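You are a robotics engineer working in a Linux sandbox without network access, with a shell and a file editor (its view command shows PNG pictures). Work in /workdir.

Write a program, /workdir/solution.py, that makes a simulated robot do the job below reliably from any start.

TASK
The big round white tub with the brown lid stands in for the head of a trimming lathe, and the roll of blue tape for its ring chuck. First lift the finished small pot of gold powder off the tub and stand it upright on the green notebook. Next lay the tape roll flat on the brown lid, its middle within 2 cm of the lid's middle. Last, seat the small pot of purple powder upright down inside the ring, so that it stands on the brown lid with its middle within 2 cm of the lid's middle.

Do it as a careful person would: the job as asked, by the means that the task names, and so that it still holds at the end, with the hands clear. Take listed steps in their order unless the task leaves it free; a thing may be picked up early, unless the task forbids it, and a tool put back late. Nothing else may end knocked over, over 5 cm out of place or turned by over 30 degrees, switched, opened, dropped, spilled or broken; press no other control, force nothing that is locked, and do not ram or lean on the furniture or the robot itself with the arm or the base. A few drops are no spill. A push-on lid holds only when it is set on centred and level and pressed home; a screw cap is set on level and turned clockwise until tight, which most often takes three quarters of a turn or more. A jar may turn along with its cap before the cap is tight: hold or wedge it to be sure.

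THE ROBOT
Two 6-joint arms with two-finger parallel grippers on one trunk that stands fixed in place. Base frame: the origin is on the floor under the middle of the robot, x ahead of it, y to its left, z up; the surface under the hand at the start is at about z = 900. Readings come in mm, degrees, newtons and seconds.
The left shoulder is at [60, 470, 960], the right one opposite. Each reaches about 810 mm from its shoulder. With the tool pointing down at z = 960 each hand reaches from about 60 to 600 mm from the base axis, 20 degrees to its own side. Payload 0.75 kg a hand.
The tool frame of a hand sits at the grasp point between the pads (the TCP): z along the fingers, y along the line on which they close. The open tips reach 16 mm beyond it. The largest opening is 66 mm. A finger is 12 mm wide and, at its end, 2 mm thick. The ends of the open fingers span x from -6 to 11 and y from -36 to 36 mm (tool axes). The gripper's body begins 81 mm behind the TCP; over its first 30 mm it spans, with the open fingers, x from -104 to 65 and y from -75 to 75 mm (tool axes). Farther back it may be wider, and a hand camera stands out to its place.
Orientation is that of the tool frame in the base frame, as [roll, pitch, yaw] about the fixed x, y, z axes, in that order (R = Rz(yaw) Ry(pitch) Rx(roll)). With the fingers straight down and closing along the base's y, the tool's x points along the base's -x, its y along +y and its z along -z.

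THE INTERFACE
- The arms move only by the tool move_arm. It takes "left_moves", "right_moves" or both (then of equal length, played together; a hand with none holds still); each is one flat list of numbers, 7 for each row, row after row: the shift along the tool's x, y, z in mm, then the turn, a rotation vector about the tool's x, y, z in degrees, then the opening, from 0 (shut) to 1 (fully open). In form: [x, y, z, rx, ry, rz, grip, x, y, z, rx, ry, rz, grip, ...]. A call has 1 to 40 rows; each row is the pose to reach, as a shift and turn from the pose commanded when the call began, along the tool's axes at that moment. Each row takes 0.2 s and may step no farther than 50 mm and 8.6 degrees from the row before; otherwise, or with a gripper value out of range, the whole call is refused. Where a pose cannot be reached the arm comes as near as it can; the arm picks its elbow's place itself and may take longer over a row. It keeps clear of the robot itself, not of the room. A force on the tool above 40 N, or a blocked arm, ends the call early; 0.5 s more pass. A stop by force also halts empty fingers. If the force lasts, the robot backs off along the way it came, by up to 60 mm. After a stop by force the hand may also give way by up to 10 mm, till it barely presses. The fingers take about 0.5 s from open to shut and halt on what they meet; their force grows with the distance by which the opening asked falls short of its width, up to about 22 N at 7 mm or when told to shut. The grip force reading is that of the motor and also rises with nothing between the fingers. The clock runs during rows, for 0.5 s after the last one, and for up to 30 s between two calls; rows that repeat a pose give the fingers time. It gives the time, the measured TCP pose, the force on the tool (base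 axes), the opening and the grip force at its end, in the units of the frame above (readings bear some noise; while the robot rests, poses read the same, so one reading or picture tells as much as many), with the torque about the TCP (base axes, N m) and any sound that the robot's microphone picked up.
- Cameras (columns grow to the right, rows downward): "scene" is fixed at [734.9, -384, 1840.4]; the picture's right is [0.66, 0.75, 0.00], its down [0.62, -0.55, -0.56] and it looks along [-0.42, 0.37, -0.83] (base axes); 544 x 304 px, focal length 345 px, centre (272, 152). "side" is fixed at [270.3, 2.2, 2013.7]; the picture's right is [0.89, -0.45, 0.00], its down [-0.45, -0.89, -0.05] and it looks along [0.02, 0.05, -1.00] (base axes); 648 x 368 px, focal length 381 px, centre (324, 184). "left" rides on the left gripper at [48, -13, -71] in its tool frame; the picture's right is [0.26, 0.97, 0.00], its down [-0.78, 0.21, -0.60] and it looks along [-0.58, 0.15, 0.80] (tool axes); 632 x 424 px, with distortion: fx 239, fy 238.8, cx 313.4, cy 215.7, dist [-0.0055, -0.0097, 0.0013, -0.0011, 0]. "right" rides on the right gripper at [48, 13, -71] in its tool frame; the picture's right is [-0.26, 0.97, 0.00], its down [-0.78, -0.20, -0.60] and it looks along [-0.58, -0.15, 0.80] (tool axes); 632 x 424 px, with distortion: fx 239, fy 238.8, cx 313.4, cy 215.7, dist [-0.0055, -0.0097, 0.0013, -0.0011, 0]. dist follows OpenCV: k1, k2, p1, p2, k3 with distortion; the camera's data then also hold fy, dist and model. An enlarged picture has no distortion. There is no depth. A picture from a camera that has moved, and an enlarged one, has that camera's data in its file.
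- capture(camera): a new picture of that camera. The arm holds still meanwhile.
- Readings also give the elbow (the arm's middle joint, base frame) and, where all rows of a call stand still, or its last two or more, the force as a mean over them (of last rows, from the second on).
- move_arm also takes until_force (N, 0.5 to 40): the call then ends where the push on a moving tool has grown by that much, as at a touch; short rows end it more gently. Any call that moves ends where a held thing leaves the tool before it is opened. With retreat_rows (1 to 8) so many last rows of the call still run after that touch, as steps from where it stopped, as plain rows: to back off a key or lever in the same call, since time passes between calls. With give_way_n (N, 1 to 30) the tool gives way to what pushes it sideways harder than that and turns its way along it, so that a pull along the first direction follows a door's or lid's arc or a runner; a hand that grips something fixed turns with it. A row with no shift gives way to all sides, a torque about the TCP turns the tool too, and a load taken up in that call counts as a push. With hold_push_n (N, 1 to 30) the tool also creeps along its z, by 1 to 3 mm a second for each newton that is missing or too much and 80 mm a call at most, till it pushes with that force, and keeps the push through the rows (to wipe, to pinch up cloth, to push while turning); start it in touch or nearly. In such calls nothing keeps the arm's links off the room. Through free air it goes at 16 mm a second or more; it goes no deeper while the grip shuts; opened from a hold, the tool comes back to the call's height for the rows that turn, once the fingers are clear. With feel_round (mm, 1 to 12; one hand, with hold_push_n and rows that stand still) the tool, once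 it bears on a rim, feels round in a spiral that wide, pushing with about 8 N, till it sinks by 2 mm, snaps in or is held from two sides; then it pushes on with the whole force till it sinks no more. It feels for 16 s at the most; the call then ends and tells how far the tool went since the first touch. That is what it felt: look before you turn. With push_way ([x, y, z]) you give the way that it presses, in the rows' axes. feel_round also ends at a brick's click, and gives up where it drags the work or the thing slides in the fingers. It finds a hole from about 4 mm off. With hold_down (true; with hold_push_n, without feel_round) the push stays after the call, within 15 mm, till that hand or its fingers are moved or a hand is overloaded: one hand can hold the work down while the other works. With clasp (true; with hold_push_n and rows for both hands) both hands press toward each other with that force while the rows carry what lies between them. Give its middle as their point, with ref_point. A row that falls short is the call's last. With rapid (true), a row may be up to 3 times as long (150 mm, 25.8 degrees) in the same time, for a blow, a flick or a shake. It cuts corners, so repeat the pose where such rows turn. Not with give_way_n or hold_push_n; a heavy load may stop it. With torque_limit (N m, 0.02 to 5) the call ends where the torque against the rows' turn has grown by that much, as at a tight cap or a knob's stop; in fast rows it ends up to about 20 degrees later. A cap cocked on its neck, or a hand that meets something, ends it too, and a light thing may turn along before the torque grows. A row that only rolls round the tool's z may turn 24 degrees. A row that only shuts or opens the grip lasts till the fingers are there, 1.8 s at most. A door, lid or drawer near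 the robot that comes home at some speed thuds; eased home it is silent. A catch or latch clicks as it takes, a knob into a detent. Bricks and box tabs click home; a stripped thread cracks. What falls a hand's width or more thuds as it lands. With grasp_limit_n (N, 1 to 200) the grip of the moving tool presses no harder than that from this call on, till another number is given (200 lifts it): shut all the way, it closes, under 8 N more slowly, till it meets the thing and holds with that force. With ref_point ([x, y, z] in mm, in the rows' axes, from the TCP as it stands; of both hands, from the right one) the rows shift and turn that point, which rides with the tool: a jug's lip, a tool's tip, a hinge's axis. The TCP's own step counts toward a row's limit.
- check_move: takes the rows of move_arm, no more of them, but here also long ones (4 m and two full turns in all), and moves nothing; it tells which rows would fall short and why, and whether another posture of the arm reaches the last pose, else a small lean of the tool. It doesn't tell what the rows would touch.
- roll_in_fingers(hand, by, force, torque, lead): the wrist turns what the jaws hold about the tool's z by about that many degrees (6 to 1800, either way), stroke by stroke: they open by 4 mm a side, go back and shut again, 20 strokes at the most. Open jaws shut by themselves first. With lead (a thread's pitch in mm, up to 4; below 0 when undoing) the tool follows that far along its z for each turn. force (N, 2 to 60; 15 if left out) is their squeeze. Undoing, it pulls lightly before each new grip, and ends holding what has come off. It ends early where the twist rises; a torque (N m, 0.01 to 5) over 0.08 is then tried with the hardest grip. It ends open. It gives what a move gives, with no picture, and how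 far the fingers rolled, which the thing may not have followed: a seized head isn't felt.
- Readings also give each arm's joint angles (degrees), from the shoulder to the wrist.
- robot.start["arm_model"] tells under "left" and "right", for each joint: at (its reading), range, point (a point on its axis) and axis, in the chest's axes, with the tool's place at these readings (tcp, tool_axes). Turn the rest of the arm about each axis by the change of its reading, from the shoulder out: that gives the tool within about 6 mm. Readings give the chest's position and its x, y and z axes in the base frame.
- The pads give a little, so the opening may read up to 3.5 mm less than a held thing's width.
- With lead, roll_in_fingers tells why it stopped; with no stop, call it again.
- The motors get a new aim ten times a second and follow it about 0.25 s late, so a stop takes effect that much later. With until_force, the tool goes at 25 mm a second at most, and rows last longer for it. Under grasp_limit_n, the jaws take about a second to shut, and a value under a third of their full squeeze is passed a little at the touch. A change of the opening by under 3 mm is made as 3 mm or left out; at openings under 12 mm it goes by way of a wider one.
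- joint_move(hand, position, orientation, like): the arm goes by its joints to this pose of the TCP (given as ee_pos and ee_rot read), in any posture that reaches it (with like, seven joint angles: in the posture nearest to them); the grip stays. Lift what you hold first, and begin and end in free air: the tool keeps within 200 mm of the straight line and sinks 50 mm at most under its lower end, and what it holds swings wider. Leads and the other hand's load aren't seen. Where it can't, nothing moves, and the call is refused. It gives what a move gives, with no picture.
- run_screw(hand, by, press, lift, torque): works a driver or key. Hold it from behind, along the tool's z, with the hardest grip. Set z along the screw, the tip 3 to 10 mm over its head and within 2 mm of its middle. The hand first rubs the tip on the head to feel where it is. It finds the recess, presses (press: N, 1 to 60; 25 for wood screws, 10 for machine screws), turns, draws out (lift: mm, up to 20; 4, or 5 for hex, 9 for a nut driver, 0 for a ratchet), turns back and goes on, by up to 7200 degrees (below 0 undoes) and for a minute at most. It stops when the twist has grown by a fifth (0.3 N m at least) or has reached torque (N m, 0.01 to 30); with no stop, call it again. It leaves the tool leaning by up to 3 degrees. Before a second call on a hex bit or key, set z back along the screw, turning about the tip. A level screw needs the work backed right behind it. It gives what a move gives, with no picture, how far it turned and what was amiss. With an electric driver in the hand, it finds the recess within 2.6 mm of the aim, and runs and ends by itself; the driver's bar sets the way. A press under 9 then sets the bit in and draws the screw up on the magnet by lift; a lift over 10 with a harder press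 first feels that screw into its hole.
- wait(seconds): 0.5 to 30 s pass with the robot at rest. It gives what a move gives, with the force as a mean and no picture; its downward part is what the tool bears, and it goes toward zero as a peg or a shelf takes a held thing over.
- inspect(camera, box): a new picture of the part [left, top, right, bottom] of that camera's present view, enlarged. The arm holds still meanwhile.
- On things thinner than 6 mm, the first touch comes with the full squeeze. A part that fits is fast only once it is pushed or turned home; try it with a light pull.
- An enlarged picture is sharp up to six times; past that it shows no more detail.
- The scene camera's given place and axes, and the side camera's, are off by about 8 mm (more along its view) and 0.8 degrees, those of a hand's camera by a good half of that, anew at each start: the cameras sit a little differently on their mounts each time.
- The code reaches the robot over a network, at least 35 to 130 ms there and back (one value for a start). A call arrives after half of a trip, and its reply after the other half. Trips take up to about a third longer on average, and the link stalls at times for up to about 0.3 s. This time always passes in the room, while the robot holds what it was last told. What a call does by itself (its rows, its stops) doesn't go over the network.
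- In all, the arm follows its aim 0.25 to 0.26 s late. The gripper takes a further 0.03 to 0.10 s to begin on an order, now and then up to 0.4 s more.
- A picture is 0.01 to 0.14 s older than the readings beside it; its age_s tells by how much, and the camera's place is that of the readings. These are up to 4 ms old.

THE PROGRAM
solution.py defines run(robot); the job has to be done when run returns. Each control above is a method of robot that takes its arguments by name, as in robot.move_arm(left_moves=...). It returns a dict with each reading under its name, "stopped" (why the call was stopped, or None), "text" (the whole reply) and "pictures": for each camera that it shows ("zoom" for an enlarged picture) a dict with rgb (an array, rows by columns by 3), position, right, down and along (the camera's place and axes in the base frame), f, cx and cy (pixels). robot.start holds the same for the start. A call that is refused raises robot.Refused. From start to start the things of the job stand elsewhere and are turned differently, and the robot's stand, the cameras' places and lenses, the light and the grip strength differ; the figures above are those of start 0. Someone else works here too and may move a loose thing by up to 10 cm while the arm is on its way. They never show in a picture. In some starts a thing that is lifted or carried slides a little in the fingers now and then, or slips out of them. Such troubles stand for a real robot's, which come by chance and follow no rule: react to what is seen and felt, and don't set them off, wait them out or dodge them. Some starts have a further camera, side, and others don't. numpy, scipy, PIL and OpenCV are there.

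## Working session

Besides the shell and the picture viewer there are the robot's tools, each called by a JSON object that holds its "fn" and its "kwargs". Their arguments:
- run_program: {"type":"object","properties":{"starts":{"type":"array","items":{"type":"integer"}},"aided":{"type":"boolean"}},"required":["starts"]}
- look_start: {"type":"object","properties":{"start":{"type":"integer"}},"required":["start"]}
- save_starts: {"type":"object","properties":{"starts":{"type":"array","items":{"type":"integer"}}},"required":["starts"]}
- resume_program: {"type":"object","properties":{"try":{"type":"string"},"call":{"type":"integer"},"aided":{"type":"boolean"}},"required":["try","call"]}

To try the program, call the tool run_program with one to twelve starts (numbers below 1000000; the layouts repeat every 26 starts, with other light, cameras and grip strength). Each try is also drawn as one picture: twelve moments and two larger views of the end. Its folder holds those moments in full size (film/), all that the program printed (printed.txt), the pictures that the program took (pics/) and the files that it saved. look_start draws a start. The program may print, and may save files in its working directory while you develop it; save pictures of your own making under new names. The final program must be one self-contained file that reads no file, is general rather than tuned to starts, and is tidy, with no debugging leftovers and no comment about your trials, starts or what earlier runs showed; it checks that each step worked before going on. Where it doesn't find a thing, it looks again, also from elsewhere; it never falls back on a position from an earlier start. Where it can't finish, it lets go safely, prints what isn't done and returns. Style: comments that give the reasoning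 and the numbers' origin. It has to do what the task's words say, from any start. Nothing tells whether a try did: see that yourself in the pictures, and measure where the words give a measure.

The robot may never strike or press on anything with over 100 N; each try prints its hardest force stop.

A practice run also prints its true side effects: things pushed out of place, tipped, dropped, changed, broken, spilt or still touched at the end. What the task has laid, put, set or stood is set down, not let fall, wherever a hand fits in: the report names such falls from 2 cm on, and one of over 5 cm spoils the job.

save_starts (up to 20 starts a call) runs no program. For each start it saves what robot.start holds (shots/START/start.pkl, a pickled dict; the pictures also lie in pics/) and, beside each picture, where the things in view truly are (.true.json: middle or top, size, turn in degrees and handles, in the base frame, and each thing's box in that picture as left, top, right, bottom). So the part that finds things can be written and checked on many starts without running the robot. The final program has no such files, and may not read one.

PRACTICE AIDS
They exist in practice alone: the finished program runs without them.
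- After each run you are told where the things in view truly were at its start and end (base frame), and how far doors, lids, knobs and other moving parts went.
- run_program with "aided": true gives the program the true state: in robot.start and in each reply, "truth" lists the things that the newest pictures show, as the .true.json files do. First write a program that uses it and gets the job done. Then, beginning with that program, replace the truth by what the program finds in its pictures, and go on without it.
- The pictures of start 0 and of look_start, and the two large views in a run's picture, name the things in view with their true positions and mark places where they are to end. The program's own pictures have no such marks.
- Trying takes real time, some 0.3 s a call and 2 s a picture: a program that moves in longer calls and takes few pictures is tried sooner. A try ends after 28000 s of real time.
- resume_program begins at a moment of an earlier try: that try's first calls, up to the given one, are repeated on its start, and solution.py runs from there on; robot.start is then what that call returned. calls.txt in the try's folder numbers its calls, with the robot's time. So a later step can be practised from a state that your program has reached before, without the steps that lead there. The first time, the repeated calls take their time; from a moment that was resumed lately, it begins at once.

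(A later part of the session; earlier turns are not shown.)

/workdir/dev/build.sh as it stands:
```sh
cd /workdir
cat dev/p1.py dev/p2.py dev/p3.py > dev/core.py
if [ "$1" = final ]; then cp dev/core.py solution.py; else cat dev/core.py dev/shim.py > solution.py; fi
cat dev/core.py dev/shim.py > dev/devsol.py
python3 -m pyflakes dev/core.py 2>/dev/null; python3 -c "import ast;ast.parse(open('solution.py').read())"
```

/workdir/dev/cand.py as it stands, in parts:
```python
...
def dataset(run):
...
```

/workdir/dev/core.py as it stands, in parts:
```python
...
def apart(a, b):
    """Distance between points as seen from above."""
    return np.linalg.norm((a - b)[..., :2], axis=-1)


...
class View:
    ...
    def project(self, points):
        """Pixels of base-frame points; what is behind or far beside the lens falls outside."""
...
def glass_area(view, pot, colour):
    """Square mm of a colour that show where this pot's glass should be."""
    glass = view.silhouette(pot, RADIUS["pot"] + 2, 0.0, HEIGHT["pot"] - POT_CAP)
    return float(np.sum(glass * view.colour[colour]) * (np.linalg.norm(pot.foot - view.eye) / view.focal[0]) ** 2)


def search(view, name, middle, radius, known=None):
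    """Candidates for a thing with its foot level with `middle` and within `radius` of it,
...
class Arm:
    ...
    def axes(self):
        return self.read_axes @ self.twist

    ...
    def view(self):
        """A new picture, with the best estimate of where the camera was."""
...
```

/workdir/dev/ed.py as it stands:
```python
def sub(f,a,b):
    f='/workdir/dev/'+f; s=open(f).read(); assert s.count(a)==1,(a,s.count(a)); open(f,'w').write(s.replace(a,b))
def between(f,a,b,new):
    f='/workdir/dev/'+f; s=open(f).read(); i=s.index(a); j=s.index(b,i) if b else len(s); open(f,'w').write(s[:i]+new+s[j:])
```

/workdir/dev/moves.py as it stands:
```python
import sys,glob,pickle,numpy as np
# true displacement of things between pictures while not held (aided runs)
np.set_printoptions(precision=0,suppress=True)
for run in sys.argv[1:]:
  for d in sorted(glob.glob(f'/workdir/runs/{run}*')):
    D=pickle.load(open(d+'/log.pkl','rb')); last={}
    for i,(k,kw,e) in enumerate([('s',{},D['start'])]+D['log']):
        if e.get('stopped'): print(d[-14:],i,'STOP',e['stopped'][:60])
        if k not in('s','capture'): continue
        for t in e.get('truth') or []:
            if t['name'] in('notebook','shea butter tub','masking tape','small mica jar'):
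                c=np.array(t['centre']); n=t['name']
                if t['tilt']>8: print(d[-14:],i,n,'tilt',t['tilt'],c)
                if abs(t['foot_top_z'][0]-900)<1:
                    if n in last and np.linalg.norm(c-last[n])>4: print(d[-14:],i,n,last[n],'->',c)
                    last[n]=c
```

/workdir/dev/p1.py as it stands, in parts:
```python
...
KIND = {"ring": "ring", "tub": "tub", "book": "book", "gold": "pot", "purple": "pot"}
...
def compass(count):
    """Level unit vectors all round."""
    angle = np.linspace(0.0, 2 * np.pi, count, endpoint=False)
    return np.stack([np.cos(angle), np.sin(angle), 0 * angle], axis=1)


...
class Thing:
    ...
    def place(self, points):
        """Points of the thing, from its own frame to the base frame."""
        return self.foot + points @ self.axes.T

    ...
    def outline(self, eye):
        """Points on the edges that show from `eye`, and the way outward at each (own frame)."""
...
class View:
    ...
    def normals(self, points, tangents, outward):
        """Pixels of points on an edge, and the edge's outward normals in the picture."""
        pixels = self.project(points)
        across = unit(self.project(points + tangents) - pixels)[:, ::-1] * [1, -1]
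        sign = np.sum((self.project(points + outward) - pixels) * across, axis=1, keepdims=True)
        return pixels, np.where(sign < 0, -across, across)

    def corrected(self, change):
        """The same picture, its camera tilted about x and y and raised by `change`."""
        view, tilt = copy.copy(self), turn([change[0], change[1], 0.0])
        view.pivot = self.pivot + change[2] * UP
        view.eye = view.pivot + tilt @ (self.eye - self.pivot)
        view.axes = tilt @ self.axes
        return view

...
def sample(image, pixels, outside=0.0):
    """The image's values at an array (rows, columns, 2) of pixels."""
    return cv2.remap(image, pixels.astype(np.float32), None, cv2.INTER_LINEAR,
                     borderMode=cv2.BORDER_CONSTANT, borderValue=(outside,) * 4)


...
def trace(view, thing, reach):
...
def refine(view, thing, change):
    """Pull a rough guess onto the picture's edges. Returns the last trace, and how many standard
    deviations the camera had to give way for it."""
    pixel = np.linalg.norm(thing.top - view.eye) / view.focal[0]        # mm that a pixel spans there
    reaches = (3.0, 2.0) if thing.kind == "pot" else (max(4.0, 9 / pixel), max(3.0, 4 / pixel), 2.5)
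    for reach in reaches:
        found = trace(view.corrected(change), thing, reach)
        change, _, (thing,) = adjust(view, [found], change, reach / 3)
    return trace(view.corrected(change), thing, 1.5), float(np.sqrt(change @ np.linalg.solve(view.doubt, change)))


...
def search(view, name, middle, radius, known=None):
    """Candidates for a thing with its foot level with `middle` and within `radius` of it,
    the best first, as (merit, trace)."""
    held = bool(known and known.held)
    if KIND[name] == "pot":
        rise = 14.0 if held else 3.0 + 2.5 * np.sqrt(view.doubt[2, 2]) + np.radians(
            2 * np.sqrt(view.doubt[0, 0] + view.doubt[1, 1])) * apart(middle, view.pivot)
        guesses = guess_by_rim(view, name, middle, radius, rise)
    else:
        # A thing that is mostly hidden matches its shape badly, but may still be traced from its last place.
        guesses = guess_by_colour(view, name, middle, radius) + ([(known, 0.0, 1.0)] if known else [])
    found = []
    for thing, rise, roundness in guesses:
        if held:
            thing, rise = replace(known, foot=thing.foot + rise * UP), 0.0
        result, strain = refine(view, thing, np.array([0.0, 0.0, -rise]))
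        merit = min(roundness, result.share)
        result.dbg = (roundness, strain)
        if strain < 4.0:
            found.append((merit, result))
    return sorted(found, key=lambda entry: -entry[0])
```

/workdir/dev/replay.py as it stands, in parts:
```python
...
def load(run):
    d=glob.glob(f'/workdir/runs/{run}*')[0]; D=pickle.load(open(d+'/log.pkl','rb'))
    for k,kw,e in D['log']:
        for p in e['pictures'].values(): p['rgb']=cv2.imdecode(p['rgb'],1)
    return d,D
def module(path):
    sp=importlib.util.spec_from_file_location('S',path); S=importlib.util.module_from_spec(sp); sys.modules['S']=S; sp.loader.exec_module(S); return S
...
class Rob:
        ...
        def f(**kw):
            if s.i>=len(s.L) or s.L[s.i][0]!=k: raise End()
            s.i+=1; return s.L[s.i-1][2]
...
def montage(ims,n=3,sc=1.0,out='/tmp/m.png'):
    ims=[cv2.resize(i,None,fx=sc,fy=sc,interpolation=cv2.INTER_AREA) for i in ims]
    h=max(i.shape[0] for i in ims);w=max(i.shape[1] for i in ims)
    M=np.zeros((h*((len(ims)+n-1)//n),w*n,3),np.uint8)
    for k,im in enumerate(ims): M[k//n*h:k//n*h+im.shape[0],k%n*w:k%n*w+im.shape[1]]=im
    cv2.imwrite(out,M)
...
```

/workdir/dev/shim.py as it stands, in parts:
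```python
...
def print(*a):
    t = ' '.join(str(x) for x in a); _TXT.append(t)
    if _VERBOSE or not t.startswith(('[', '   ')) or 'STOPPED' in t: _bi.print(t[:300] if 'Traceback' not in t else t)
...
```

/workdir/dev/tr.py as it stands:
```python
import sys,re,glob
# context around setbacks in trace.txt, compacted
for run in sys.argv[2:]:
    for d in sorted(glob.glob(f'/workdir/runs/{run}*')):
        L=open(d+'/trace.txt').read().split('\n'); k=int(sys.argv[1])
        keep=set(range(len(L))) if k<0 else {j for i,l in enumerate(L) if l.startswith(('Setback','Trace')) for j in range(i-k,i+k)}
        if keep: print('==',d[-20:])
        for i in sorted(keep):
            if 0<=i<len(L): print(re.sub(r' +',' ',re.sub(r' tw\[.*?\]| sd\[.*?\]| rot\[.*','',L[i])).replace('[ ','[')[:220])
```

{"fn": "run_program", "kwargs": {"starts": [10,18,19,20,21,22,23,24,25,26], "aided": true}}

```text
start 10: the program ran to its end; ended at 196 s after 120 calls; force stops 0; side effects: none; picture: runs/008_start10/film.png
truly, at the start (base frame, mm): small mica jar middle [410.0, -50.0, 1030.0], turned -90.0 degrees; notebook middle [388.0, -390.0, 906.0], turned -178.0 degrees; masking tape middle [426.0, 268.0, 912.0], turned 78.0 degrees; shea butter tub middle [410.0, -50.0, 955.0], turned -90.0 degrees; small mica jar middle [300.0, 70.0, 920.0], turned 90.0 degrees; jar lid middle [410.0, -50.0, 1047.0], turned -90.0 degrees; jar lid middle [300.0, 70.0, 937.0], turned 90.0 degrees; blue piping bag middle [613.0, 17.0, 914.0]
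truly, at the end (base frame, mm): small mica jar middle [388.0, -390.0, 933.0], turned -125.0 degrees; notebook middle [388.0, -390.0, 906.0], turned -178.0 degrees; masking tape middle [410.0, -50.0, 1022.0], turned 47.0 degrees; shea butter tub middle [410.0, -50.0, 955.0], turned -90.0 degrees; small mica jar middle [413.0, -50.0, 1030.0], turned 104.0 degrees; jar lid middle [388.0, -390.0, 950.0], turned -125.0 degrees; tare key middle [612.0, -549.0, 935.0], slid to -0.0 (shut 0.0, open 2.0); spare soap raspberry middle [588.0, 614.0, 910.0], turned -50.0 degrees; star nozzle middle [619.0, -360.0, 909.0], turned -163.0 degrees; teaspoon middle [430.0, -720.0, 907.0], turned -15.0 degrees; jar lid middle [413.0, -50.0, 1047.0], turned 104.0 degrees; spare soap raspberry middle [580.0, 670.0, 910.0], turned -90.0 degrees; top left unit drawer middle [467.0, 600.0, 779.0], slid to 0.0 (shut 0.0, open 475.0); spare soap raspberry middle [642.0, 608.0, 910.0], turned 30.0 degrees; embed tray middle [630.0, 640.0, 905.0], turned -90.0 degrees
truly, parts that move: tare key slides from 0 (shut) to 2 (open) mm: -0 at the start, -0 to -0 on the way, -0 at the end; top left unit drawer slides from 0 (shut) to 475 (open) mm: 0 at the start, 0 to 0 on the way, 0 at the end; yellow clip bar turns from 0 (shut) to 60 (open) degrees: 52 at the start, 52 to 52 on the way, 52 at the end; left bench cupboard door turns from 0 (shut) to 108 (open) degrees: 0 at the start, 0 to 0 on the way, 0 at the end
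Setback: the purple pot doesn't show where it was.
Done.
calls 120 pics 31 clock 196.0

start 18: the program ran to its end; ended at 179 s after 109 calls; force stops 0; side effects: none; picture: runs/008_start18/film.png
truly, at the start (base frame, mm): small mica jar middle [460.0, -50.0, 1030.0], turned -90.0 degrees; notebook middle [436.0, -310.0, 906.0], turned 128.0 degrees; masking tape middle [348.0, 202.0, 912.0], turned 122.0 degrees; shea butter tub middle [460.0, -50.0, 955.0], turned -90.0 degrees; small mica jar middle [350.0, 70.0, 920.0], turned 90.0 degrees; jar lid middle [350.0, 70.0, 937.0], turned 90.0 degrees; jar lid middle [460.0, -50.0, 1047.0], turned -90.0 degrees
truly, at the end (base frame, mm): small mica jar middle [433.0, -308.0, 933.0], turned -112.0 degrees; notebook middle [436.0, -310.0, 906.0], turned 128.0 degrees; masking tape middle [461.0, -52.0, 1022.0], turned 108.0 degrees; shea butter tub middle [460.0, -50.0, 955.0], turned -90.0 degrees; small mica jar middle [459.0, -52.0, 1030.0], turned 74.0 degrees; jar lid middle [433.0, -308.0, 950.0], turned -112.0 degrees; teaspoon middle [480.0, -720.0, 907.0], turned -15.0 degrees; tare key middle [662.0, -549.0, 935.0], slid to -0.0 (shut 0.0, open 2.0); jar lid middle [459.0, -52.0, 1047.0], turned 74.0 degrees; spare soap raspberry middle [638.0, 614.0, 910.0], turned -50.0 degrees; star nozzle middle [669.0, -360.0, 909.0], turned -163.0 degrees
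truly, parts that move: top left unit drawer slides from 0 (shut) to 475 (open) mm: 0 at the start, 0 to 0 on the way, 0 at the end; yellow clip bar turns from 0 (shut) to 60 (open) degrees: 52 at the start, 52 to 52 on the way, 52 at the end; tare key slides from 0 (shut) to 2 (open) mm: -0 at the start, -0 to -0 on the way, -0 at the end; left bench cupboard door turns from 0 (shut) to 108 (open) degrees: 0 at the start, 0 to 0 on the way, 0 at the end
Done.
calls 109 pics 26 clock 179.0

start 19: the program ran to its end; ended at 161 s after 98 calls; force stops 0; side effects: none; picture: runs/008_start19/film.png
truly, at the start (base frame, mm): small mica jar middle [460.0, 0.0, 1030.0], turned -90.0 degrees; notebook middle [377.0, -338.0, 906.0], turned 86.0 degrees; masking tape middle [497.0, 301.0, 912.0], turned -152.0 degrees; shea butter tub middle [460.0, 0.0, 955.0], turned -90.0 degrees; small mica jar middle [350.0, 120.0, 920.0], turned 90.0 degrees; jar lid middle [350.0, 120.0, 937.0], turned 90.0 degrees; jar lid middle [460.0, 0.0, 1047.0], turned -90.0 degrees
truly, at the end (base frame, mm): small mica jar middle [377.0, -335.0, 933.0], turned -116.0 degrees; notebook middle [377.0, -338.0, 906.0], turned 86.0 degrees; masking tape middle [461.0, -1.0, 1022.0], turned 177.0 degrees; shea butter tub middle [460.0, 0.0, 955.0], turned -90.0 degrees; small mica jar middle [463.0, -1.0, 1030.0], turned 91.0 degrees; jar lid middle [377.0, -335.0, 950.0], turned -116.0 degrees; teaspoon middle [480.0, -670.0, 907.0], turned -15.0 degrees; tare key middle [662.0, -499.0, 935.0], slid to -0.0 (shut 0.0, open 2.0); silicone spatula middle [438.0, -780.0, 904.0], turned -6.0 degrees
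truly, parts that move: tare key slides from 0 (shut) to 2 (open) mm: -0 at the start, -0 to -0 on the way, -0 at the end; yellow clip bar turns from 0 (shut) to 60 (open) degrees: 52 at the start, 52 to 52 on the way, 52 at the end; right bench cupboard door turns from 0 (shut) to 108 (open) degrees: 0 at the start, 0 to 0 on the way, 0 at the end; top left unit drawer slides from 0 (shut) to 475 (open) mm: 0 at the start, 0 to 0 on the way, 0 at the end
Done.
calls 98 pics 26 clock 160.8

start 20: the program ran to its end; ended at 146 s after 89 calls; force stops 0; side effects: none; picture: runs/008_start20/film.png
truly, at the start (base frame, mm): small mica jar middle [410.0, 50.0, 1030.0], turned -90.0 degrees; notebook middle [373.0, -289.0, 906.0], turned -81.0 degrees; masking tape middle [373.0, 287.0, 912.0], turned 0.0 degrees; shea butter tub middle [410.0, 50.0, 955.0], turned -90.0 degrees; small mica jar middle [300.0, 170.0, 920.0], turned 90.0 degrees; jar lid middle [410.0, 50.0, 1047.0], turned -90.0 degrees; jar lid middle [300.0, 170.0, 937.0], turned 90.0 degrees; blue piping bag middle [613.0, 117.0, 914.0]; leaf nozzle middle [669.0, 267.0, 910.0], turned 67.0 degrees; star nozzle middle [619.0, -260.0, 909.0], turned -163.0 degrees
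truly, at the end (base frame, mm): small mica jar middle [375.0, -290.0, 933.0], turned -115.0 degrees; notebook middle [373.0, -289.0, 906.0], turned -81.0 degrees; masking tape middle [411.0, 49.0, 1022.0], turned -21.0 degrees; shea butter tub middle [410.0, 50.0, 955.0], turned -90.0 degrees; small mica jar middle [409.0, 48.0, 1030.0], turned 92.0 degrees; jar lid middle [375.0, -290.0, 950.0], turned -115.0 degrees; teaspoon middle [430.0, -620.0, 907.0], turned -15.0 degrees; tare key middle [612.0, -449.0, 935.0], slid to -0.0 (shut 0.0, open 2.0); silicone spatula middle [388.0, -730.0, 904.0], turned -6.0 degrees; jar lid middle [409.0, 48.0, 1047.0], turned 92.0 degrees; star nozzle middle [619.0, -260.0, 909.0], turned -163.0 degrees; lifting ribbon middle [690.0, 374.0, 924.0], its own corners [[717.0, 330.0, 979.0], [750.0, 357.0, 979.0], [626.0, 429.0, 900.0], [608.0, 391.0, 900.0]], 74% lying open
truly, parts that move: tare key slides from 0 (shut) to 2 (open) mm: -0 at the start, -0 to -0 on the way, -0 at the end; yellow clip bar turns from 0 (shut) to 60 (open) degrees: 52 at the start, 52 to 52 on the way, 52 at the end
Done.
calls 89 pics 24 clock 146.2

start 21: the program ran to its end; ended at 173 s after 106 calls; force stops 0; side effects: none; picture: runs/008_start21/film.png
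truly, at the start (base frame, mm): small mica jar middle [460.0, -50.0, 1030.0], turned -90.0 degrees; notebook middle [455.0, -392.0, 906.0], turned -48.0 degrees; masking tape middle [439.0, 275.0, 912.0], turned 130.0 degrees; shea butter tub middle [460.0, -50.0, 955.0], turned -90.0 degrees; small mica jar middle [350.0, 70.0, 920.0], turned 90.0 degrees; jar lid middle [350.0, 70.0, 937.0], turned 90.0 degrees; jar lid middle [460.0, -50.0, 1047.0], turned -90.0 degrees; teaspoon middle [480.0, -720.0, 907.0], turned -15.0 degrees; silicone spatula middle [438.0, -830.0, 904.0], turned -6.0 degrees
truly, at the end (base frame, mm): small mica jar middle [458.0, -394.0, 933.0], turned -125.0 degrees; notebook middle [455.0, -392.0, 906.0], turned -48.0 degrees; masking tape middle [461.0, -49.0, 1022.0], turned 104.0 degrees; shea butter tub middle [460.0, -50.0, 955.0], turned -90.0 degrees; small mica jar middle [460.0, -50.0, 1030.0], turned 76.0 degrees; jar lid middle [458.0, -394.0, 950.0], turned -125.0 degrees; teaspoon middle [480.0, -720.0, 907.0], turned -15.0 degrees; tare key middle [662.0, -549.0, 935.0], slid to -0.0 (shut 0.0, open 2.0); jar lid middle [460.0, -50.0, 1047.0], turned 76.0 degrees; spare soap raspberry middle [638.0, 614.0, 910.0], turned -50.0 degrees; star nozzle middle [669.0, -360.0, 909.0], turned -163.0 degrees
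truly, parts that move: tare key slides from 0 (shut) to 2 (open) mm: -0 at the start, -0 to -0 on the way, -0 at the end; top left unit drawer slides from 0 (shut) to 475 (open) mm: 0 at the start, 0 to 0 on the way, 0 at the end; yellow clip bar turns from 0 (shut) to 60 (open) degrees: 52 at the start, 52 to 52 on the way, 52 at the end
Done.
calls 106 pics 28 clock 172.7

start 22: the program ran to its end; ended at 157 s after 95 calls; force stops 0; side effects: none; picture: runs/008_start22/film.png
truly, at the start (base frame, mm): small mica jar middle [410.0, 0.0, 1030.0], turned -90.0 degrees; notebook middle [335.0, -196.0, 906.0], turned -77.0 degrees; masking tape middle [311.0, 242.0, 912.0], turned -136.0 degrees; shea butter tub middle [410.0, 0.0, 955.0], turned -90.0 degrees; small mica jar middle [300.0, 120.0, 920.0], turned 90.0 degrees; jar lid middle [410.0, 0.0, 1047.0], turned -90.0 degrees; jar lid middle [300.0, 120.0, 937.0], turned 90.0 degrees; blue piping bag middle [613.0, 67.0, 914.0]
truly, at the end (base frame, mm): small mica jar middle [336.0, -199.0, 933.0], turned -100.0 degrees; notebook middle [335.0, -196.0, 906.0], turned -77.0 degrees; masking tape middle [411.0, 0.0, 1022.0], turned -151.0 degrees; shea butter tub middle [410.0, 0.0, 955.0], turned -90.0 degrees; small mica jar middle [412.0, 3.0, 1030.0], turned 98.0 degrees; jar lid middle [336.0, -199.0, 950.0], turned -100.0 degrees; teaspoon middle [430.0, -670.0, 907.0], turned -15.0 degrees; tare key middle [612.0, -499.0, 935.0], slid to -0.0 (shut 0.0, open 2.0); star nozzle middle [619.0, -310.0, 909.0], turned -163.0 degrees; silicone spatula middle [388.0, -780.0, 904.0], turned -6.0 degrees
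truly, parts that move: tare key slides from 0 (shut) to 2 (open) mm: -0 at the start, -0 to -0 on the way, -0 at the end; top left unit drawer slides from 0 (shut) to 475 (open) mm: 0 at the start, 0 to 0 on the way, 0 at the end; yellow clip bar turns from 0 (shut) to 60 (open) degrees: 52 at the start, 52 to 52 on the way, 52 at the end
Done.
calls 95 pics 25 clock 157.4

start 23: the program ran to its end; ended at 196 s after 130 calls; force stops 0; side effects: none; picture: runs/008_start23/film.png
truly, at the start (base frame, mm): small mica jar middle [410.0, 0.0, 1030.0], turned -90.0 degrees; notebook middle [371.0, -275.0, 906.0], turned 30.0 degrees; masking tape middle [474.0, 301.0, 912.0], turned -7.0 degrees; shea butter tub middle [410.0, 0.0, 955.0], turned -90.0 degrees; small mica jar middle [300.0, 120.0, 920.0], turned 90.0 degrees; jar lid middle [410.0, 0.0, 1047.0], turned -90.0 degrees; jar lid middle [300.0, 120.0, 937.0], turned 90.0 degrees; blue piping bag middle [613.0, 67.0, 914.0]
truly, at the end (base frame, mm): small mica jar middle [372.0, -273.0, 933.0], turned -109.0 degrees; notebook middle [371.0, -275.0, 906.0], turned 30.0 degrees; masking tape middle [411.0, -1.0, 1022.0], turned -28.0 degrees; shea butter tub middle [410.0, 0.0, 955.0], turned -90.0 degrees; small mica jar middle [410.0, 0.0, 1030.0], turned 93.0 degrees; jar lid middle [372.0, -273.0, 950.0], turned -109.0 degrees; teaspoon middle [430.0, -670.0, 907.0], turned -15.0 degrees; tare key middle [612.0, -499.0, 935.0], slid to -0.0 (shut 0.0, open 2.0); star nozzle middle [619.0, -310.0, 909.0], turned -163.0 degrees; spare soap raspberry middle [588.0, 664.0, 910.0], turned -50.0 degrees; silicone spatula middle [387.0, -780.0, 904.0], turned -6.0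 degrees; top left unit drawer middle [467.0, 650.0, 779.0], slid to 0.0 (shut 0.0, open 475.0); spare soap raspberry middle [580.0, 720.0, 910.0], turned -90.0 degrees
truly, parts that move: tare key slides from 0 (shut) to 2 (open) mm: -0 at the start, -0 to -0 on the way, -0 at the end; top left unit drawer slides from 0 (shut) to 475 (open) mm: 0 at the start, 0 to 0 on the way, 0 at the end; yellow clip bar turns from 0 (shut) to 60 (open) degrees: 52 at the start, 52 to 52 on the way, 52 at the end
   [59] STOPPED stopped in row 8 (left hand): the held thing left the tool; the commanded pose is now the measured one
Setback: the tape roll has slipped out of the fingers.
Setback: the tape roll isn't where it was.
Done.
calls 130 pics 31 clock 196.0

start 24: the program ran to its end; ended at 186 s after 107 calls; force stops 0; side effects: none; picture: runs/008_start24/film.png
truly, at the start (base frame, mm): small mica jar middle [410.0, -50.0, 1030.0], turned -90.0 degrees; notebook middle [326.0, -315.0, 906.0], turned -76.0 degrees; masking tape middle [431.0, 158.0, 912.0], turned 102.0 degrees; shea butter tub middle [410.0, -50.0, 955.0], turned -90.0 degrees; small mica jar middle [300.0, 70.0, 920.0], turned 90.0 degrees; jar lid middle [410.0, -50.0, 1047.0], turned -90.0 degrees; jar lid middle [300.0, 70.0, 937.0], turned 90.0 degrees; blue piping bag middle [613.0, 17.0, 914.0]; star nozzle middle [619.0, -360.0, 909.0], turned -163.0 degrees
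truly, at the end (base frame, mm): small mica jar middle [326.0, -316.0, 933.0], turned -110.0 degrees; notebook middle [326.0, -315.0, 906.0], turned -76.0 degrees; masking tape middle [411.0, -51.0, 1022.0], turned 83.0 degrees; shea butter tub middle [410.0, -50.0, 955.0], turned -90.0 degrees; small mica jar middle [411.0, -51.0, 1030.0], turned 74.0 degrees; jar lid middle [326.0, -316.0, 950.0], turned -110.0 degrees; tare key middle [612.0, -549.0, 935.0], slid to -0.0 (shut 0.0, open 2.0); teaspoon middle [430.0, -720.0, 907.0], turned -15.0 degrees; star nozzle middle [619.0, -360.0, 909.0], turned -163.0 degrees; spare soap raspberry middle [588.0, 614.0, 910.0], turned -50.0 degrees; jar lid middle [411.0, -51.0, 1047.0], turned 74.0 degrees; spare soap raspberry middle [580.0, 670.0, 910.0], turned -90.0 degrees; top left unit drawer middle [467.0, 600.0, 779.0], slid to 0.0 (shut 0.0, open 475.0); spare soap raspberry middle [642.0, 608.0, 910.0], turned 30.0 degrees; embed tray middle [630.0, 640.0, 905.0], turned -90.0 degrees
truly, parts that move: tare key slides from 0 (shut) to 2 (open) mm: -0 at the start, -0 to -0 on the way, -0 at the end; top left unit drawer slides from 0 (shut) to 475 (open) mm: 0 at the start, 0 to 0 on the way, 0 at the end; yellow clip bar turns from 0 (shut) to 60 (open) degrees: 52 at the start, 52 to 52 on the way, 52 at the end; right bench cupboard door turns from 0 (shut) to 108 (open) degrees: 0 at the start, 0 to 0 on the way, 0 at the end; left bench cupboard door turns from 0 (shut) to 108 (open) degrees: 0 at the start, 0 to 0 on the way, 0 at the end
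Setback: the notebook isn't where it was.
Done.
calls 107 pics 27 clock 185.8

start 25: the program ran to its end; ended at 158 s after 99 calls; force stops 0; side effects: none; picture: runs/008_start25/film.png
truly, at the start (base frame, mm): small mica jar middle [410.0, 0.0, 1030.0], turned -90.0 degrees; notebook middle [360.0, -251.0, 906.0], turned -35.0 degrees; masking tape middle [334.0, 324.0, 912.0], turned -37.0 degrees; shea butter tub middle [410.0, 0.0, 955.0], turned -90.0 degrees; small mica jar middle [300.0, 120.0, 920.0], turned 90.0 degrees; jar lid middle [410.0, 0.0, 1047.0], turned -90.0 degrees; jar lid middle [300.0, 120.0, 937.0], turned 90.0 degrees; blue piping bag middle [613.0, 67.0, 914.0]
truly, at the end (base frame, mm): small mica jar middle [365.0, -254.0, 933.0], turned -108.0 degrees; notebook middle [360.0, -251.0, 906.0], turned -35.0 degrees; masking tape middle [411.0, 0.0, 1022.0], turned -67.0 degrees; shea butter tub middle [410.0, 0.0, 955.0], turned -90.0 degrees; small mica jar middle [413.0, 0.0, 1030.0], turned 90.0 degrees; jar lid middle [365.0, -254.0, 950.0], turned -108.0 degrees; teaspoon middle [430.0, -670.0, 907.0], turned -15.0 degrees; tare key middle [612.0, -499.0, 935.0], slid to -0.0 (shut 0.0, open 2.0); star nozzle middle [619.0, -310.0, 909.0], turned -163.0 degrees; spare soap raspberry middle [588.0, 664.0, 910.0], turned -50.0 degrees; silicone spatula middle [387.0, -780.0, 904.0], turned -6.0 degrees
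truly, parts that move: tare key slides from 0 (shut) to 2 (open) mm: -0 at the start, -0 to -0 on the way, -0 at the end; yellow clip bar turns from 0 (shut) to 60 (open) degrees: 52 at the start, 52 to 52 on the way, 52 at the end; top left unit drawer slides from 0 (shut) to 475 (open) mm: 0 at the start, 0 to 0 on the way, 0 at the end
Done.
calls 99 pics 26 clock 158.1

start 26: the program ran to its end; ended at 236 s after 144 calls; force stops 0; side effects: none; picture: runs/008_start26/film.png
truly, at the start (base frame, mm): small mica jar middle [460.0, 50.0, 1030.0], turned -90.0 degrees; notebook middle [378.0, -197.0, 906.0], turned 14.0 degrees; masking tape middle [377.0, 348.0, 912.0], turned -137.0 degrees; shea butter tub middle [460.0, 50.0, 955.0], turned -90.0 degrees; small mica jar middle [350.0, 170.0, 920.0], turned 90.0 degrees; jar lid middle [350.0, 170.0, 937.0], turned 90.0 degrees; jar lid middle [460.0, 50.0, 1047.0], turned -90.0 degrees; blue piping bag middle [663.0, 117.0, 914.0]
truly, at the end (base frame, mm): small mica jar middle [380.0, -195.0, 933.0], turned -101.0 degrees; notebook middle [378.0, -197.0, 906.0], turned 14.0 degrees; masking tape middle [459.0, 49.0, 1022.0], turned -165.0 degrees; shea butter tub middle [460.0, 50.0, 955.0], turned -90.0 degrees; small mica jar middle [458.0, 48.0, 1030.0], turned 90.0 degrees; jar lid middle [380.0, -195.0, 950.0], turned -101.0 degrees; teaspoon middle [480.0, -620.0, 907.0], turned -15.0 degrees; silicone spatula middle [437.0, -730.0, 904.0], turned -6.0 degrees; tare key middle [662.0, -449.0, 935.0], slid to -0.0 (shut 0.0, open 2.0); jar lid middle [458.0, 48.0, 1047.0], turned 90.0 degrees
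truly, parts that move: tare key slides from 0 (shut) to 2 (open) mm: -0 at the start, -0 to -0 on the way, -0 at the end; yellow clip bar turns from 0 (shut) to 60 (open) degrees: 52 at the start, 52 to 52 on the way, 52 at the end; top left unit drawer slides from 0 (shut) to 475 (open) mm: 0 at the start, 0 to 0 on the way, 0 at the end; left bench cupboard door turns from 0 (shut) to 108 (open) degrees: 0 at the start, 0 to 0 on the way, 0 at the end
Setback: the purple pot doesn't show where it was.
Setback: the purple pot doesn't show where it was.
Setback: the purple pot doesn't show where it was.
Setback: the purple pot doesn't show where it was.
Done.
calls 144 pics 36 clock 235.8
```

```bash
cd /workdir; python3 dev/tr.py 2 008_start10 008_start26 008_start24 008_start23 | cut -c1-200; python3 dev/moves.py 008 | cut -c4-
```

```text
== dir/runs/008_start10
 plan purple: left [-1.5 0. 39. ] lean 44.0 swing 25.0
[70|p19] 118s look l [256.1 50.1 1042. ] rise -0.2 tub(-3,-5) book(3,-4)
Setback: the purple pot doesn't show where it was.
[74|p20] 125s look l [273. 271.7 1169.2] rise -0.8 ring(-3,-5) tub(-3,-5) book(3,-4)
== dir/runs/008_start26
 plan purple: left [-1.5 0. 39. ] lean 32.0 swing 25.0
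[86|p21] 147s look l [296.7 194.9 1038.2] rise 7.1 book(-3,-9)
Setback: the purple pot doesn't show where it was.
[90|p22] 153s look l [271.6 268.7 1173.6] rise 7.1 ring(1,9) tub(1,10) book(-3,-9) gold(-5,-8) purple(1,7)
 plan purple: left [-1.5 0. 39. ] lean 32.0 swing 25.0
[94|p23] 159s look l [299.9 195.7 1034.6] rise 6.7 book(-3,-9)
Setback: the purple pot doesn't show where it was.
[98|p24] 165s look l [270.4 270.6 1174.4] rise 7.3 ring(1,9) tub(1,10) book(-3,-9) gold(-5,-8)
 plan purple: left [-1.5 0. 39. ] lean 32.0 swing 25.0
[105|p26] 179s look l [296.1 190.9 1043.5] rise 6.0 book(-6,-0)
Setback: the purple pot doesn't show where it was.
[109|p27] 185s look l [272.7 273.3 1176.9] rise 7.8 ring(1,9) tub(1,10) book(-6,-0) gold(-8,-1) purple(0,7)
 plan purple: left [-1.5 0. 39. ] lean 32.0 swing 25.0
[112|p28] 189s look l [297.9 195. 1043.9] rise 6.9 book(-6,-0)
Setback: the purple pot doesn't show where it was.
[116|p29] 195s look l [273.9 268.3 1173.6] rise 6.8 ring(1,9) tub(1,10) book(-6,-0) gold(-8,-1) purple(1,6)
== dir/runs/008_start24
[27|p7] 60s look r [215.7 -402.2 1018.3] rise 4.7 book(-27,-15) gold*(0,-3,1;t0) load[-18.9 -0. 33.8] tilt 0.3 w48.6
[31|p8] 65s look r [296.5 -327.9 966.3] rise 3.3 book(3,-6) gold*(1,-3,0;t1) load[-19. -0.1 34. ] tilt 0.7 w48.6
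Setback: the notebook isn't where it was.
[35|p9] 71s look r [274.8 -385.5 1024. ] rise 4.4 book(0,-6) gold*(-0,-3,0;t1) load[-18.9 0.1 33.6] tilt 0.7 w48.6
== dir/runs/008_start23
 [58] grip 0 -> 17.2 at [464.5 345. 920.7]
 [59] STOPPED stopped in row 8 (left hand): the held thing left the tool; the commanded pose is now the measured one
Setback: the tape roll has slipped out of the fingers.
 [60] grip 66 -> 66.0 at [466.9 343.6 1069.7]
 [72] go l [502.2 329.4 960. ] n=4 err[1.2 -0.6 2. ]
[73|p17] 118s look l [504.1 327.2 961.8] rise 1.4 ring(-1,-1)
Setback: the tape roll isn't where it was.
 plan ring: left [-2. 47. 20.] lean 32.0 swing 25.0
008_start23 59 STOP stopped in row 8 (left hand): the held thing left the tool; 
008_start23 65 masking tape [474. 301. 912.] -> [497. 379. 912.]
008_start23 73 masking tape [497. 379. 912.] -> [453. 297. 912.]
```

```bash
cd /workdir; python3 dev/replay.py 008_start10:19 008_start26:21,23,24 008_start24:7,8
```

```text
(no output)
```

View /tmp/m.png

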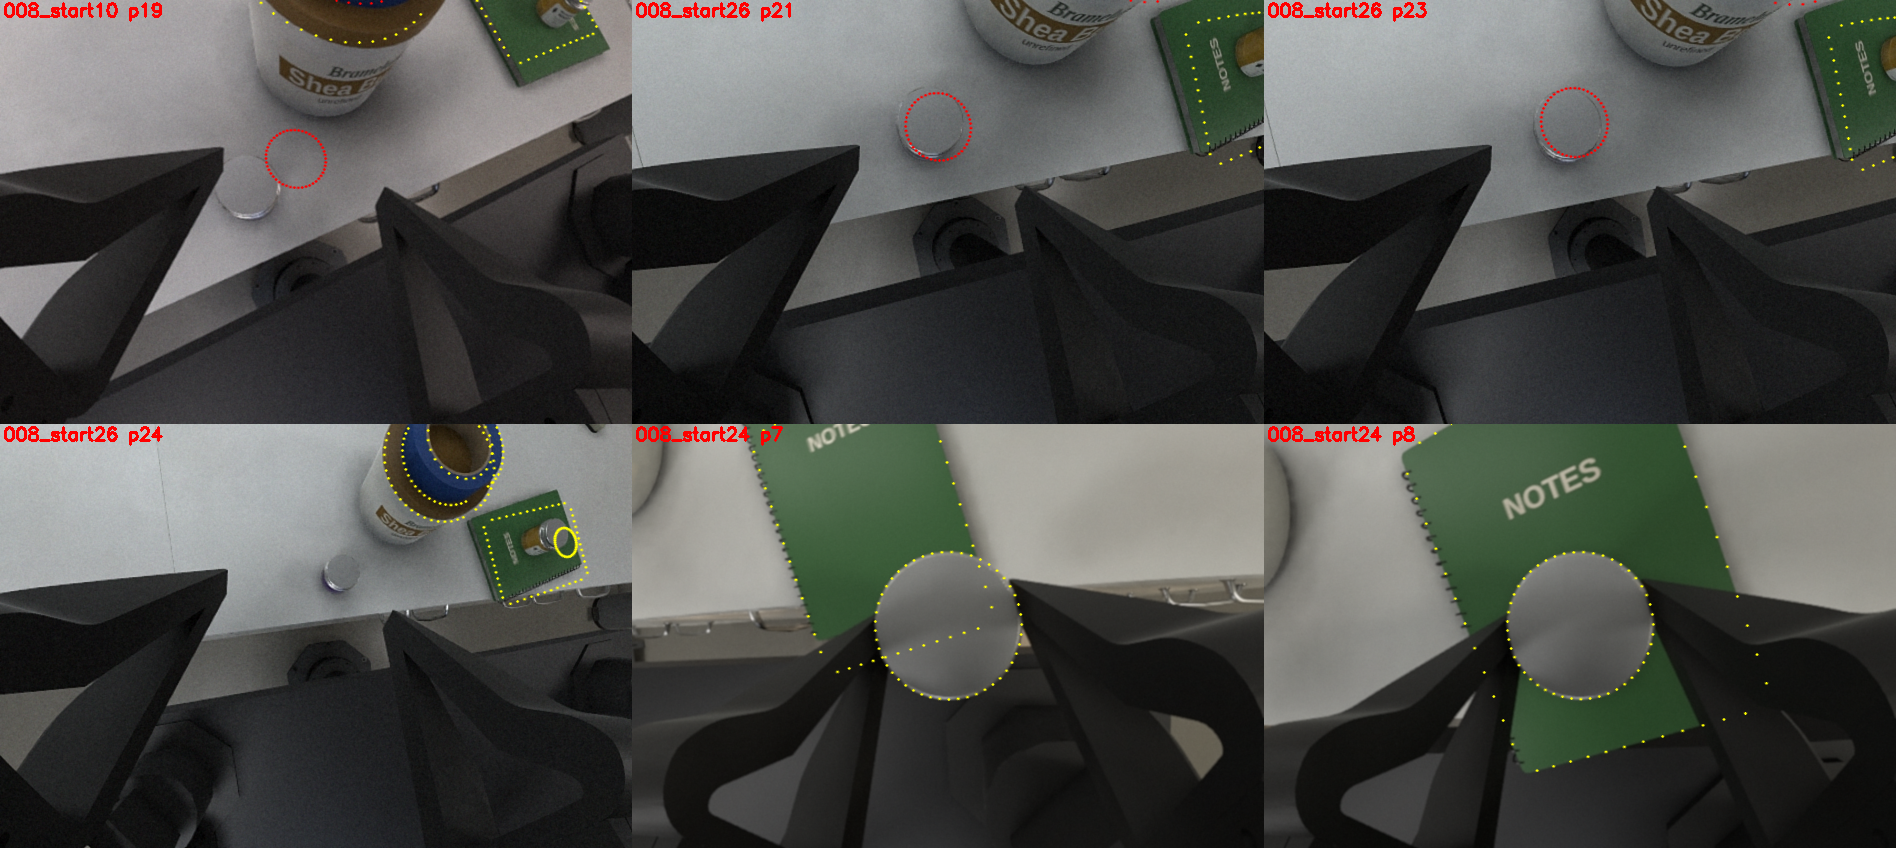

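```bash
cd /workdir; python3 dev/tr.py -1 008_start10 | grep -n purple | cut -c1-220 | head -8; python3 - <<'E'
import sys;sys.path.insert(0,'dev')
from cand import *
S=module('/workdir/dev/core.py'); ims=[]
for run,ns in(('008_start26',(21,23,24,26,28,30,31,32)),('008_start10',(19,))):
  for n in ns:
    e=[e for e in dataset(run) if e['n']==n][0]; v=view(S,e); f=min((f for f,_ in e['T']['pot']),key=lambda f:-f[1])
    r=S.search(v,'purple',f*[1,1,0]+[0,0,900],125); print(run,n,[(round(float(t.share),2),round(float(t.dbg[0]),2),int(S.apart(t.thing.foot,f)),int(S.glass_area(v,t.thing,'purple'))) for m,t in r])
    u=v.project(f+43*S.UP); h=int(1.6*24*239/np.linalg.norm(f+43*S.UP-v.eye))+6; im=cv2.imdecode(e['pic']['rgb'],1)[:,:,::-1]
    c=cv2.getRectSubPix(im,(2*h,2*h),(float(u[0]),float(u[1]))); ims.append(cv2.resize(np.clip(c*1.4,0,255).astype(np.uint8),(300,300),interpolation=cv2.INTER_CUBIC))
montage(ims,5)
E
```

```text
4:[10|p3] 29s look l [269.8 273.2 1175.7] rise -0.3 ring(1,-8) tub(-6,-8) book(-17,-7) gold(-6,-9) purple(-6,1)
24:[62|p17] 107s look l [427.9 -14.2 1036.5] rise 0.6 ring*(-3,-5,2;t0) tub(-3,-4) book(3,-4) purple(0,-51) load[-11.5 45. 16.2] tilt 0.1 w17.5
27: plan purple: left [-1.5 0. 39. ] lean 44.0 swing 25.0
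29:Setback: the purple pot doesn't show where it was.
31:[78|p21] 132s look r [268.4 -274.2 1175.1] rise 0.4 ring(-3,-5) tub(-3,-5) book(3,-4) gold(5,-4) purple(18,-3)
32: plan purple: right [-1.5 0. 39. ] lean 32.0 swing 55.0
33:[81|p22] 139s look r [262.7 57.2 1034.9] rise 3.2 tub(-3,-5) purple(6,2)
35:[86|p23] 145s look r [304.8 70.1 977.6] rise 1.5 purple(2,2)
008_start26 21 [(0.94, 0.45, 12, 0), (0.77, 0.43, 20, 0), (-0.73, 0.35, 90, 14), (-0.94, 0.42, 100, 15)]
008_start26 23 [(0.93, 0.48, 11, 0), (0.75, 0.42, 20, 0), (-0.65, 0.41, 80, 8), (-0.9, 0.44, 97, 9)]
008_start26 24 [(0.9, 0.57, 6, 135), (0.65, 0.49, 19, 131), (0.37, 0.34, 98, 0), (-0.47, 0.43, 109, 0)]
008_start26 26 [(0.97, 0.46, 11, 0), (0.77, 0.38, 20, 0), (-0.71, 0.36, 92, 4), (-0.93, 0.46, 103, 4)]
008_start26 28 [(0.89, 0.44, 14, 0), (-0.71, 0.33, 90, 7), (-0.71, 0.32, 92, 2), (-0.98, 0.44, 113, 7)]
008_start26 30 [(0.94, 0.57, 11, 0), (0.72, 0.36, 20, 0), (-0.71, 0.35, 89, 3), (-1.0, 0.41, 114, 4)]
008_start26 31 [(0.9, 0.57, 9, 0), (0.4, 0.33, 87, 0), (0.39, 0.3, 59, 0), (-0.58, 0.3, 66, 8)]
008_start26 32 [(0.94, 0.6, 10, 0), (0.46, 0.33, 55, 0), (0.37, 0.3, 17, 1), (-0.53, 0.25, 93, 14)]
008_start10 19 [(0.74, 0.65, 7, 0), (0.58, 0.37, 46, 0), (0.72, 0.34, 16, 0), (0.53, 0.33, 120, 0)]
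```

View /tmp/m.png

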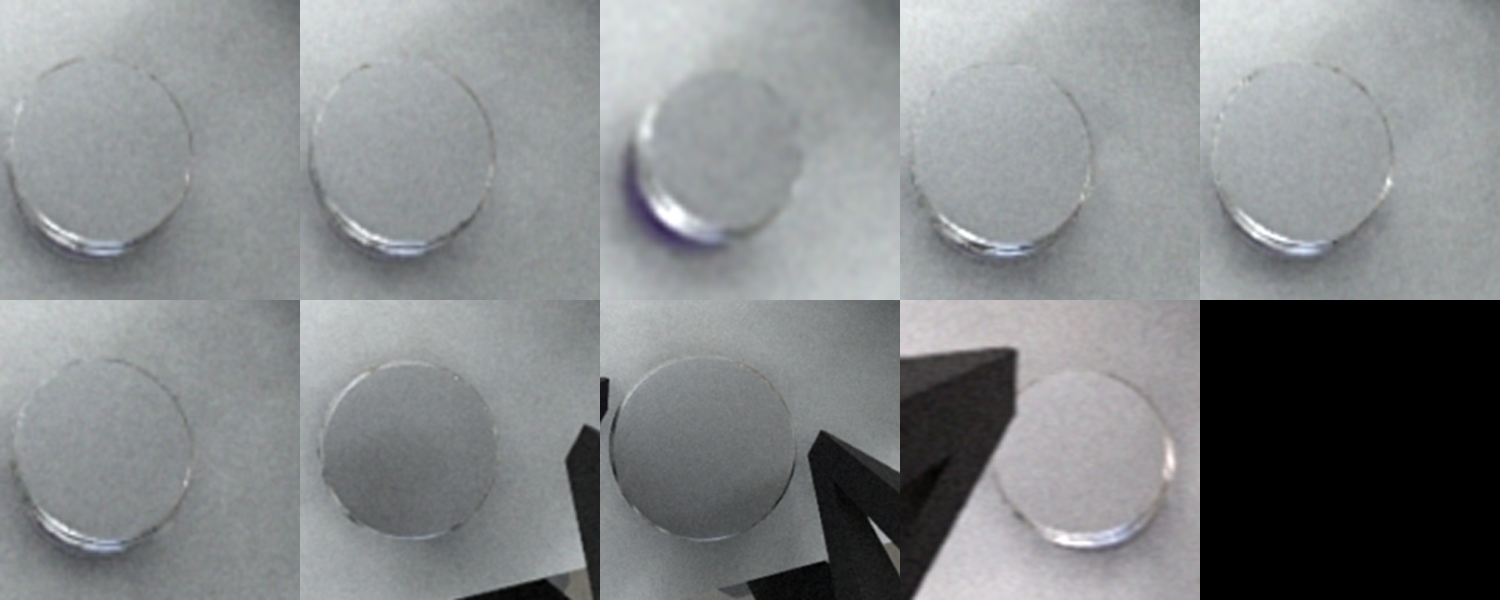

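```bash
cd /workdir; cat > dev/capdata.py <<'E'
import sys;sys.path.insert(0,'dev')
from cand import *
from multiprocessing import Pool
cv2.setNumThreads(1)
def one(run):
    L=dataset(run); S=module('/workdir/dev/core.py'); rows=[]; off=np.zeros(3)
    for e in L:
        v=view(S,e); T=e['T']
        for n in ('tub','ring','book','gold','purple'):
            if n in e['seen'] and n in e['things'] and S.KIND[n] in T:
                d=min((e['things'][n][0]-f for f,_ in T[S.KIND[n]]),key=np.linalg.norm)
                if np.linalg.norm(d)<25: off=d*[1,1,0]; break
        raw=cv2.imdecode(e['pic']['rgb'],1).astype(np.float32)
        g=v.rgb-cv2.GaussianBlur(v.rgb,(0,0),2); noise=float(np.median(np.sqrt((g**2).mean(2))[v.bare>.9]))
        for f,tilt in T.get('pot',[]):
            held=bool(e['load'] and S.KIND[e['load'][0]]=='pot' and S.apart(e['load'][1],f)<30)
            if held:
                t=S.Thing(*e['load'],True); w=S.copy.copy(v); w.open=np.ones_like(v.open); R=S.search(w,t.name,t.foot,20,t)
            elif tilt>3 or min(abs(f[2]-z) for z in (900,913,1010))>1.5: continue
            else: R=S.search(v,'gold',f+off,125)
            for k,(m,t) in enumerate(R):
                th=t.thing; d=min(S.apart(th.foot,g+off) for g,_ in T['pot'])
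                vv=v.corrected(t.dbg[2]); pts,out=th.outline(v.eye); out=out@th.axes.T
                px,nr=vv.normals(th.place(pts),np.cross(th.axes[:,2],out),out)
                ticks=np.arange(-8,8.01,.5); P=S.sample(v.rgb,px[:,None]+ticks[:,None]*nr[:,None],np.nan)
                face=vv.project(th.top+np.multiply.outer([7,13,19],S.compass(16))@th.axes.T)
                rows.append(dict(run=run,n=e['n'],held=held,rank=k,share=t.share,round=t.dbg[0],d=d,dist=np.linalg.norm(th.top-v.eye),lat=S.apart(th.top,v.eye),P=P.astype(np.float16),noise=noise,z=f[2],
                   belied=1-S.sample(v.grey*(1 if held else v.open),face).mean(),inring=any(S.apart(th.foot,g+off)<60 and abs(g[2]-f[2])<115 and g[2]<905 for g,_ in T.get('ring',[])),px=px.mean(0)))
    return rows
if __name__=='__main__':
    runs=[d.split('/')[-1] for a in sys.argv[1:] for d in sorted(glob.glob(f'runs/{a}*'))]
    R=sum(Pool(2).map(one,runs),[]); pickle.dump(R,open('/tmp/caps.pkl','wb')); print(len(R))
E
python3 - <<'E'
import sys; sys.path.insert(0,'/workdir/dev')
from ed import *
sub('p1.py','result.dbg = (roundness, strain)','result.dbg = (roundness, strain, refine.change)')
sub('p1.py','''    return trace(view.corrected(change), thing, 1.5), float''','''    refine.change = change  # dbg
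    return trace(view.corrected(change), thing, 1.5), float''')
E
sh dev/build.sh; time python3 dev/capdata.py 007 008
```

```text
2927
real	2m40.512s
user	5m11.548s
sys	0m3.689s
```

```bash
cd /workdir; cat > dev/capfeat.py <<'E'
import pickle,numpy as np
from scipy.ndimage import uniform_filter1d as uf
np.set_printoptions(precision=2,suppress=True,linewidth=200)
R=pickle.load(open('/tmp/caps.pkl','rb'))
print('noise',np.percentile([r['noise'] for r in R],[0,10,50,90,100])*1000)
best={}
for r in R:
    if r['d']<7+.06*r['lat']:
        k=(r['run'],r['n'],round(r['z']/20),r['held'],round(r['px'][0]/80)); 
        if k not in best or r['round']>best[k]['round']: best[k]=r
good=[r for r in best.values() if r['lat']<100 and r['belied']<.3]; far=[r for r in best.values() if r['lat']>=100 and r['belied']<.15]
bad=[r for r in R if r['d']>=28+.06*r['lat'] and not r['inring'] and r['belied']<.5]
print(len(good),len(far),len(bad))
def feat(r,w,thr,reach=3,sharp=0):
    P=r['P'].astype(np.float32); dark=~(np.nan_to_num(P[:,22]).max(1)>.25) if not r['held'] and r['z']<950 else np.zeros(96,bool)
    F=np.nan_to_num(P[:,:-4]-P[:,4:])          # fall over 2 px, ticks -7..7
    F=uf(F,w,axis=0,mode='wrap'); F=np.sqrt((F**2).mean(2)); c=14
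    W=F[:,c-reach:c+reach+1]; b=W.argmax(1); f=W.max(1)*((b>0)&(b<2*reach))
    inner=F[:,2:6].mean(1)
    return ((f>thr+sharp*inner)&~dark).mean()-r['belied']
def rep(name,f):
    g,h,b=(np.array([f(r) for r in X]) for X in(good,far,bad)); print(name,'good',np.percentile(g,[0,1,3,10,50]),'far',np.percentile(h,[3,10,50]),'bad',np.percentile(b,[100,99.5,98,90])); return g,b
if __name__=='__main__':
    rep('old',lambda r:min(r['share'],r['round'])); rep('share',lambda r:r['share']); rep('round',lambda r:r['round'])
    for w in(1,5,9):
        for thr in(.012,.02,.03):
            for sharp in(0,1.5):
                rep(f'w{w} t{thr} s{sharp}',lambda r:feat(r,w,thr,4,sharp))
E
python3 dev/capfeat.py
```

```text
noise [1.37 1.79 3.01 5.46 6.61]
294 222 535
old good [0.32 0.56 0.62 0.73 0.89] far [0.35 0.5  0.74] bad [0.73 0.68 0.52 0.45]
share good [0.61 0.71 0.84 0.91 0.97] far [0.49 0.71 0.96] bad [0.92 0.86 0.77 0.65]
round good [0.32 0.56 0.62 0.73 0.89] far [0.44 0.5  0.75] bad [0.98 0.78 0.59 0.49]
w1 t0.012 s0 good [0.39 0.53 0.68 0.77 0.91] far [0.42 0.59 0.88] bad [0.71 0.68 0.6  0.49]
w1 t0.012 s1.5 good [0.08 0.22 0.59 0.74 0.89] far [0.3  0.51 0.86] bad [0.68 0.56 0.46 0.33]
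w1 t0.02 s0 good [0.37 0.5  0.68 0.77 0.91] far [0.41 0.56 0.86] bad [0.68 0.62 0.53 0.38]
w1 t0.02 s1.5 good [0.04 0.2  0.59 0.73 0.89] far [0.28 0.51 0.85] bad [0.68 0.55 0.41 0.3 ]
w1 t0.03 s0 good [0.19 0.39 0.66 0.76 0.9 ] far [0.41 0.56 0.84] bad [0.68 0.56 0.44 0.32]
w1 t0.03 s1.5 good [0.03 0.19 0.57 0.69 0.88] far [0.26 0.47 0.84] bad [0.67 0.5  0.38 0.28]
w5 t0.012 s0 good [0.28 0.55 0.69 0.77 0.91] far [0.43 0.58 0.88] bad [0.69 0.67 0.59 0.45]
w5 t0.012 s1.5 good [0.06 0.21 0.58 0.74 0.9 ] far [0.27 0.51 0.88] bad [0.69 0.57 0.45 0.32]
w5 t0.02 s0 good [0.24 0.51 0.65 0.77 0.91] far [0.43 0.57 0.88] bad [0.69 0.58 0.53 0.36]
w5 t0.02 s1.5 good [0.02 0.19 0.56 0.72 0.89] far [0.26 0.49 0.86] bad [0.69 0.54 0.41 0.3 ]
w5 t0.03 s0 good [0.08 0.34 0.65 0.76 0.91] far [0.43 0.55 0.86] bad [0.69 0.55 0.47 0.33]
w5 t0.03 s1.5 good [-0.01  0.16  0.55  0.69  0.89] far [0.26 0.48 0.84] bad [0.69 0.5  0.38 0.29]
w9 t0.012 s0 good [0.18 0.47 0.69 0.76 0.92] far [0.42 0.59 0.89] bad [0.76 0.69 0.64 0.48]
w9 t0.012 s1.5 good [0.05 0.24 0.62 0.73 0.9 ] far [0.26 0.56 0.89] bad [0.68 0.6  0.51 0.39]
w9 t0.02 s0 good [0.18 0.47 0.67 0.76 0.92] far [0.42 0.59 0.89] bad [0.68 0.63 0.57 0.42]
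w9 t0.02 s1.5 good [0.04 0.17 0.61 0.72 0.9 ] far [0.25 0.55 0.88] bad [0.68 0.59 0.46 0.38]
w9 t0.03 s0 good [0.09 0.31 0.64 0.76 0.92] far [0.42 0.57 0.87] bad [0.68 0.59 0.5  0.4 ]
w9 t0.03 s1.5 good [-0.01  0.13  0.56  0.69  0.89] far [0.24 0.51 0.86] bad [0.68 0.59 0.46 0.35]
```

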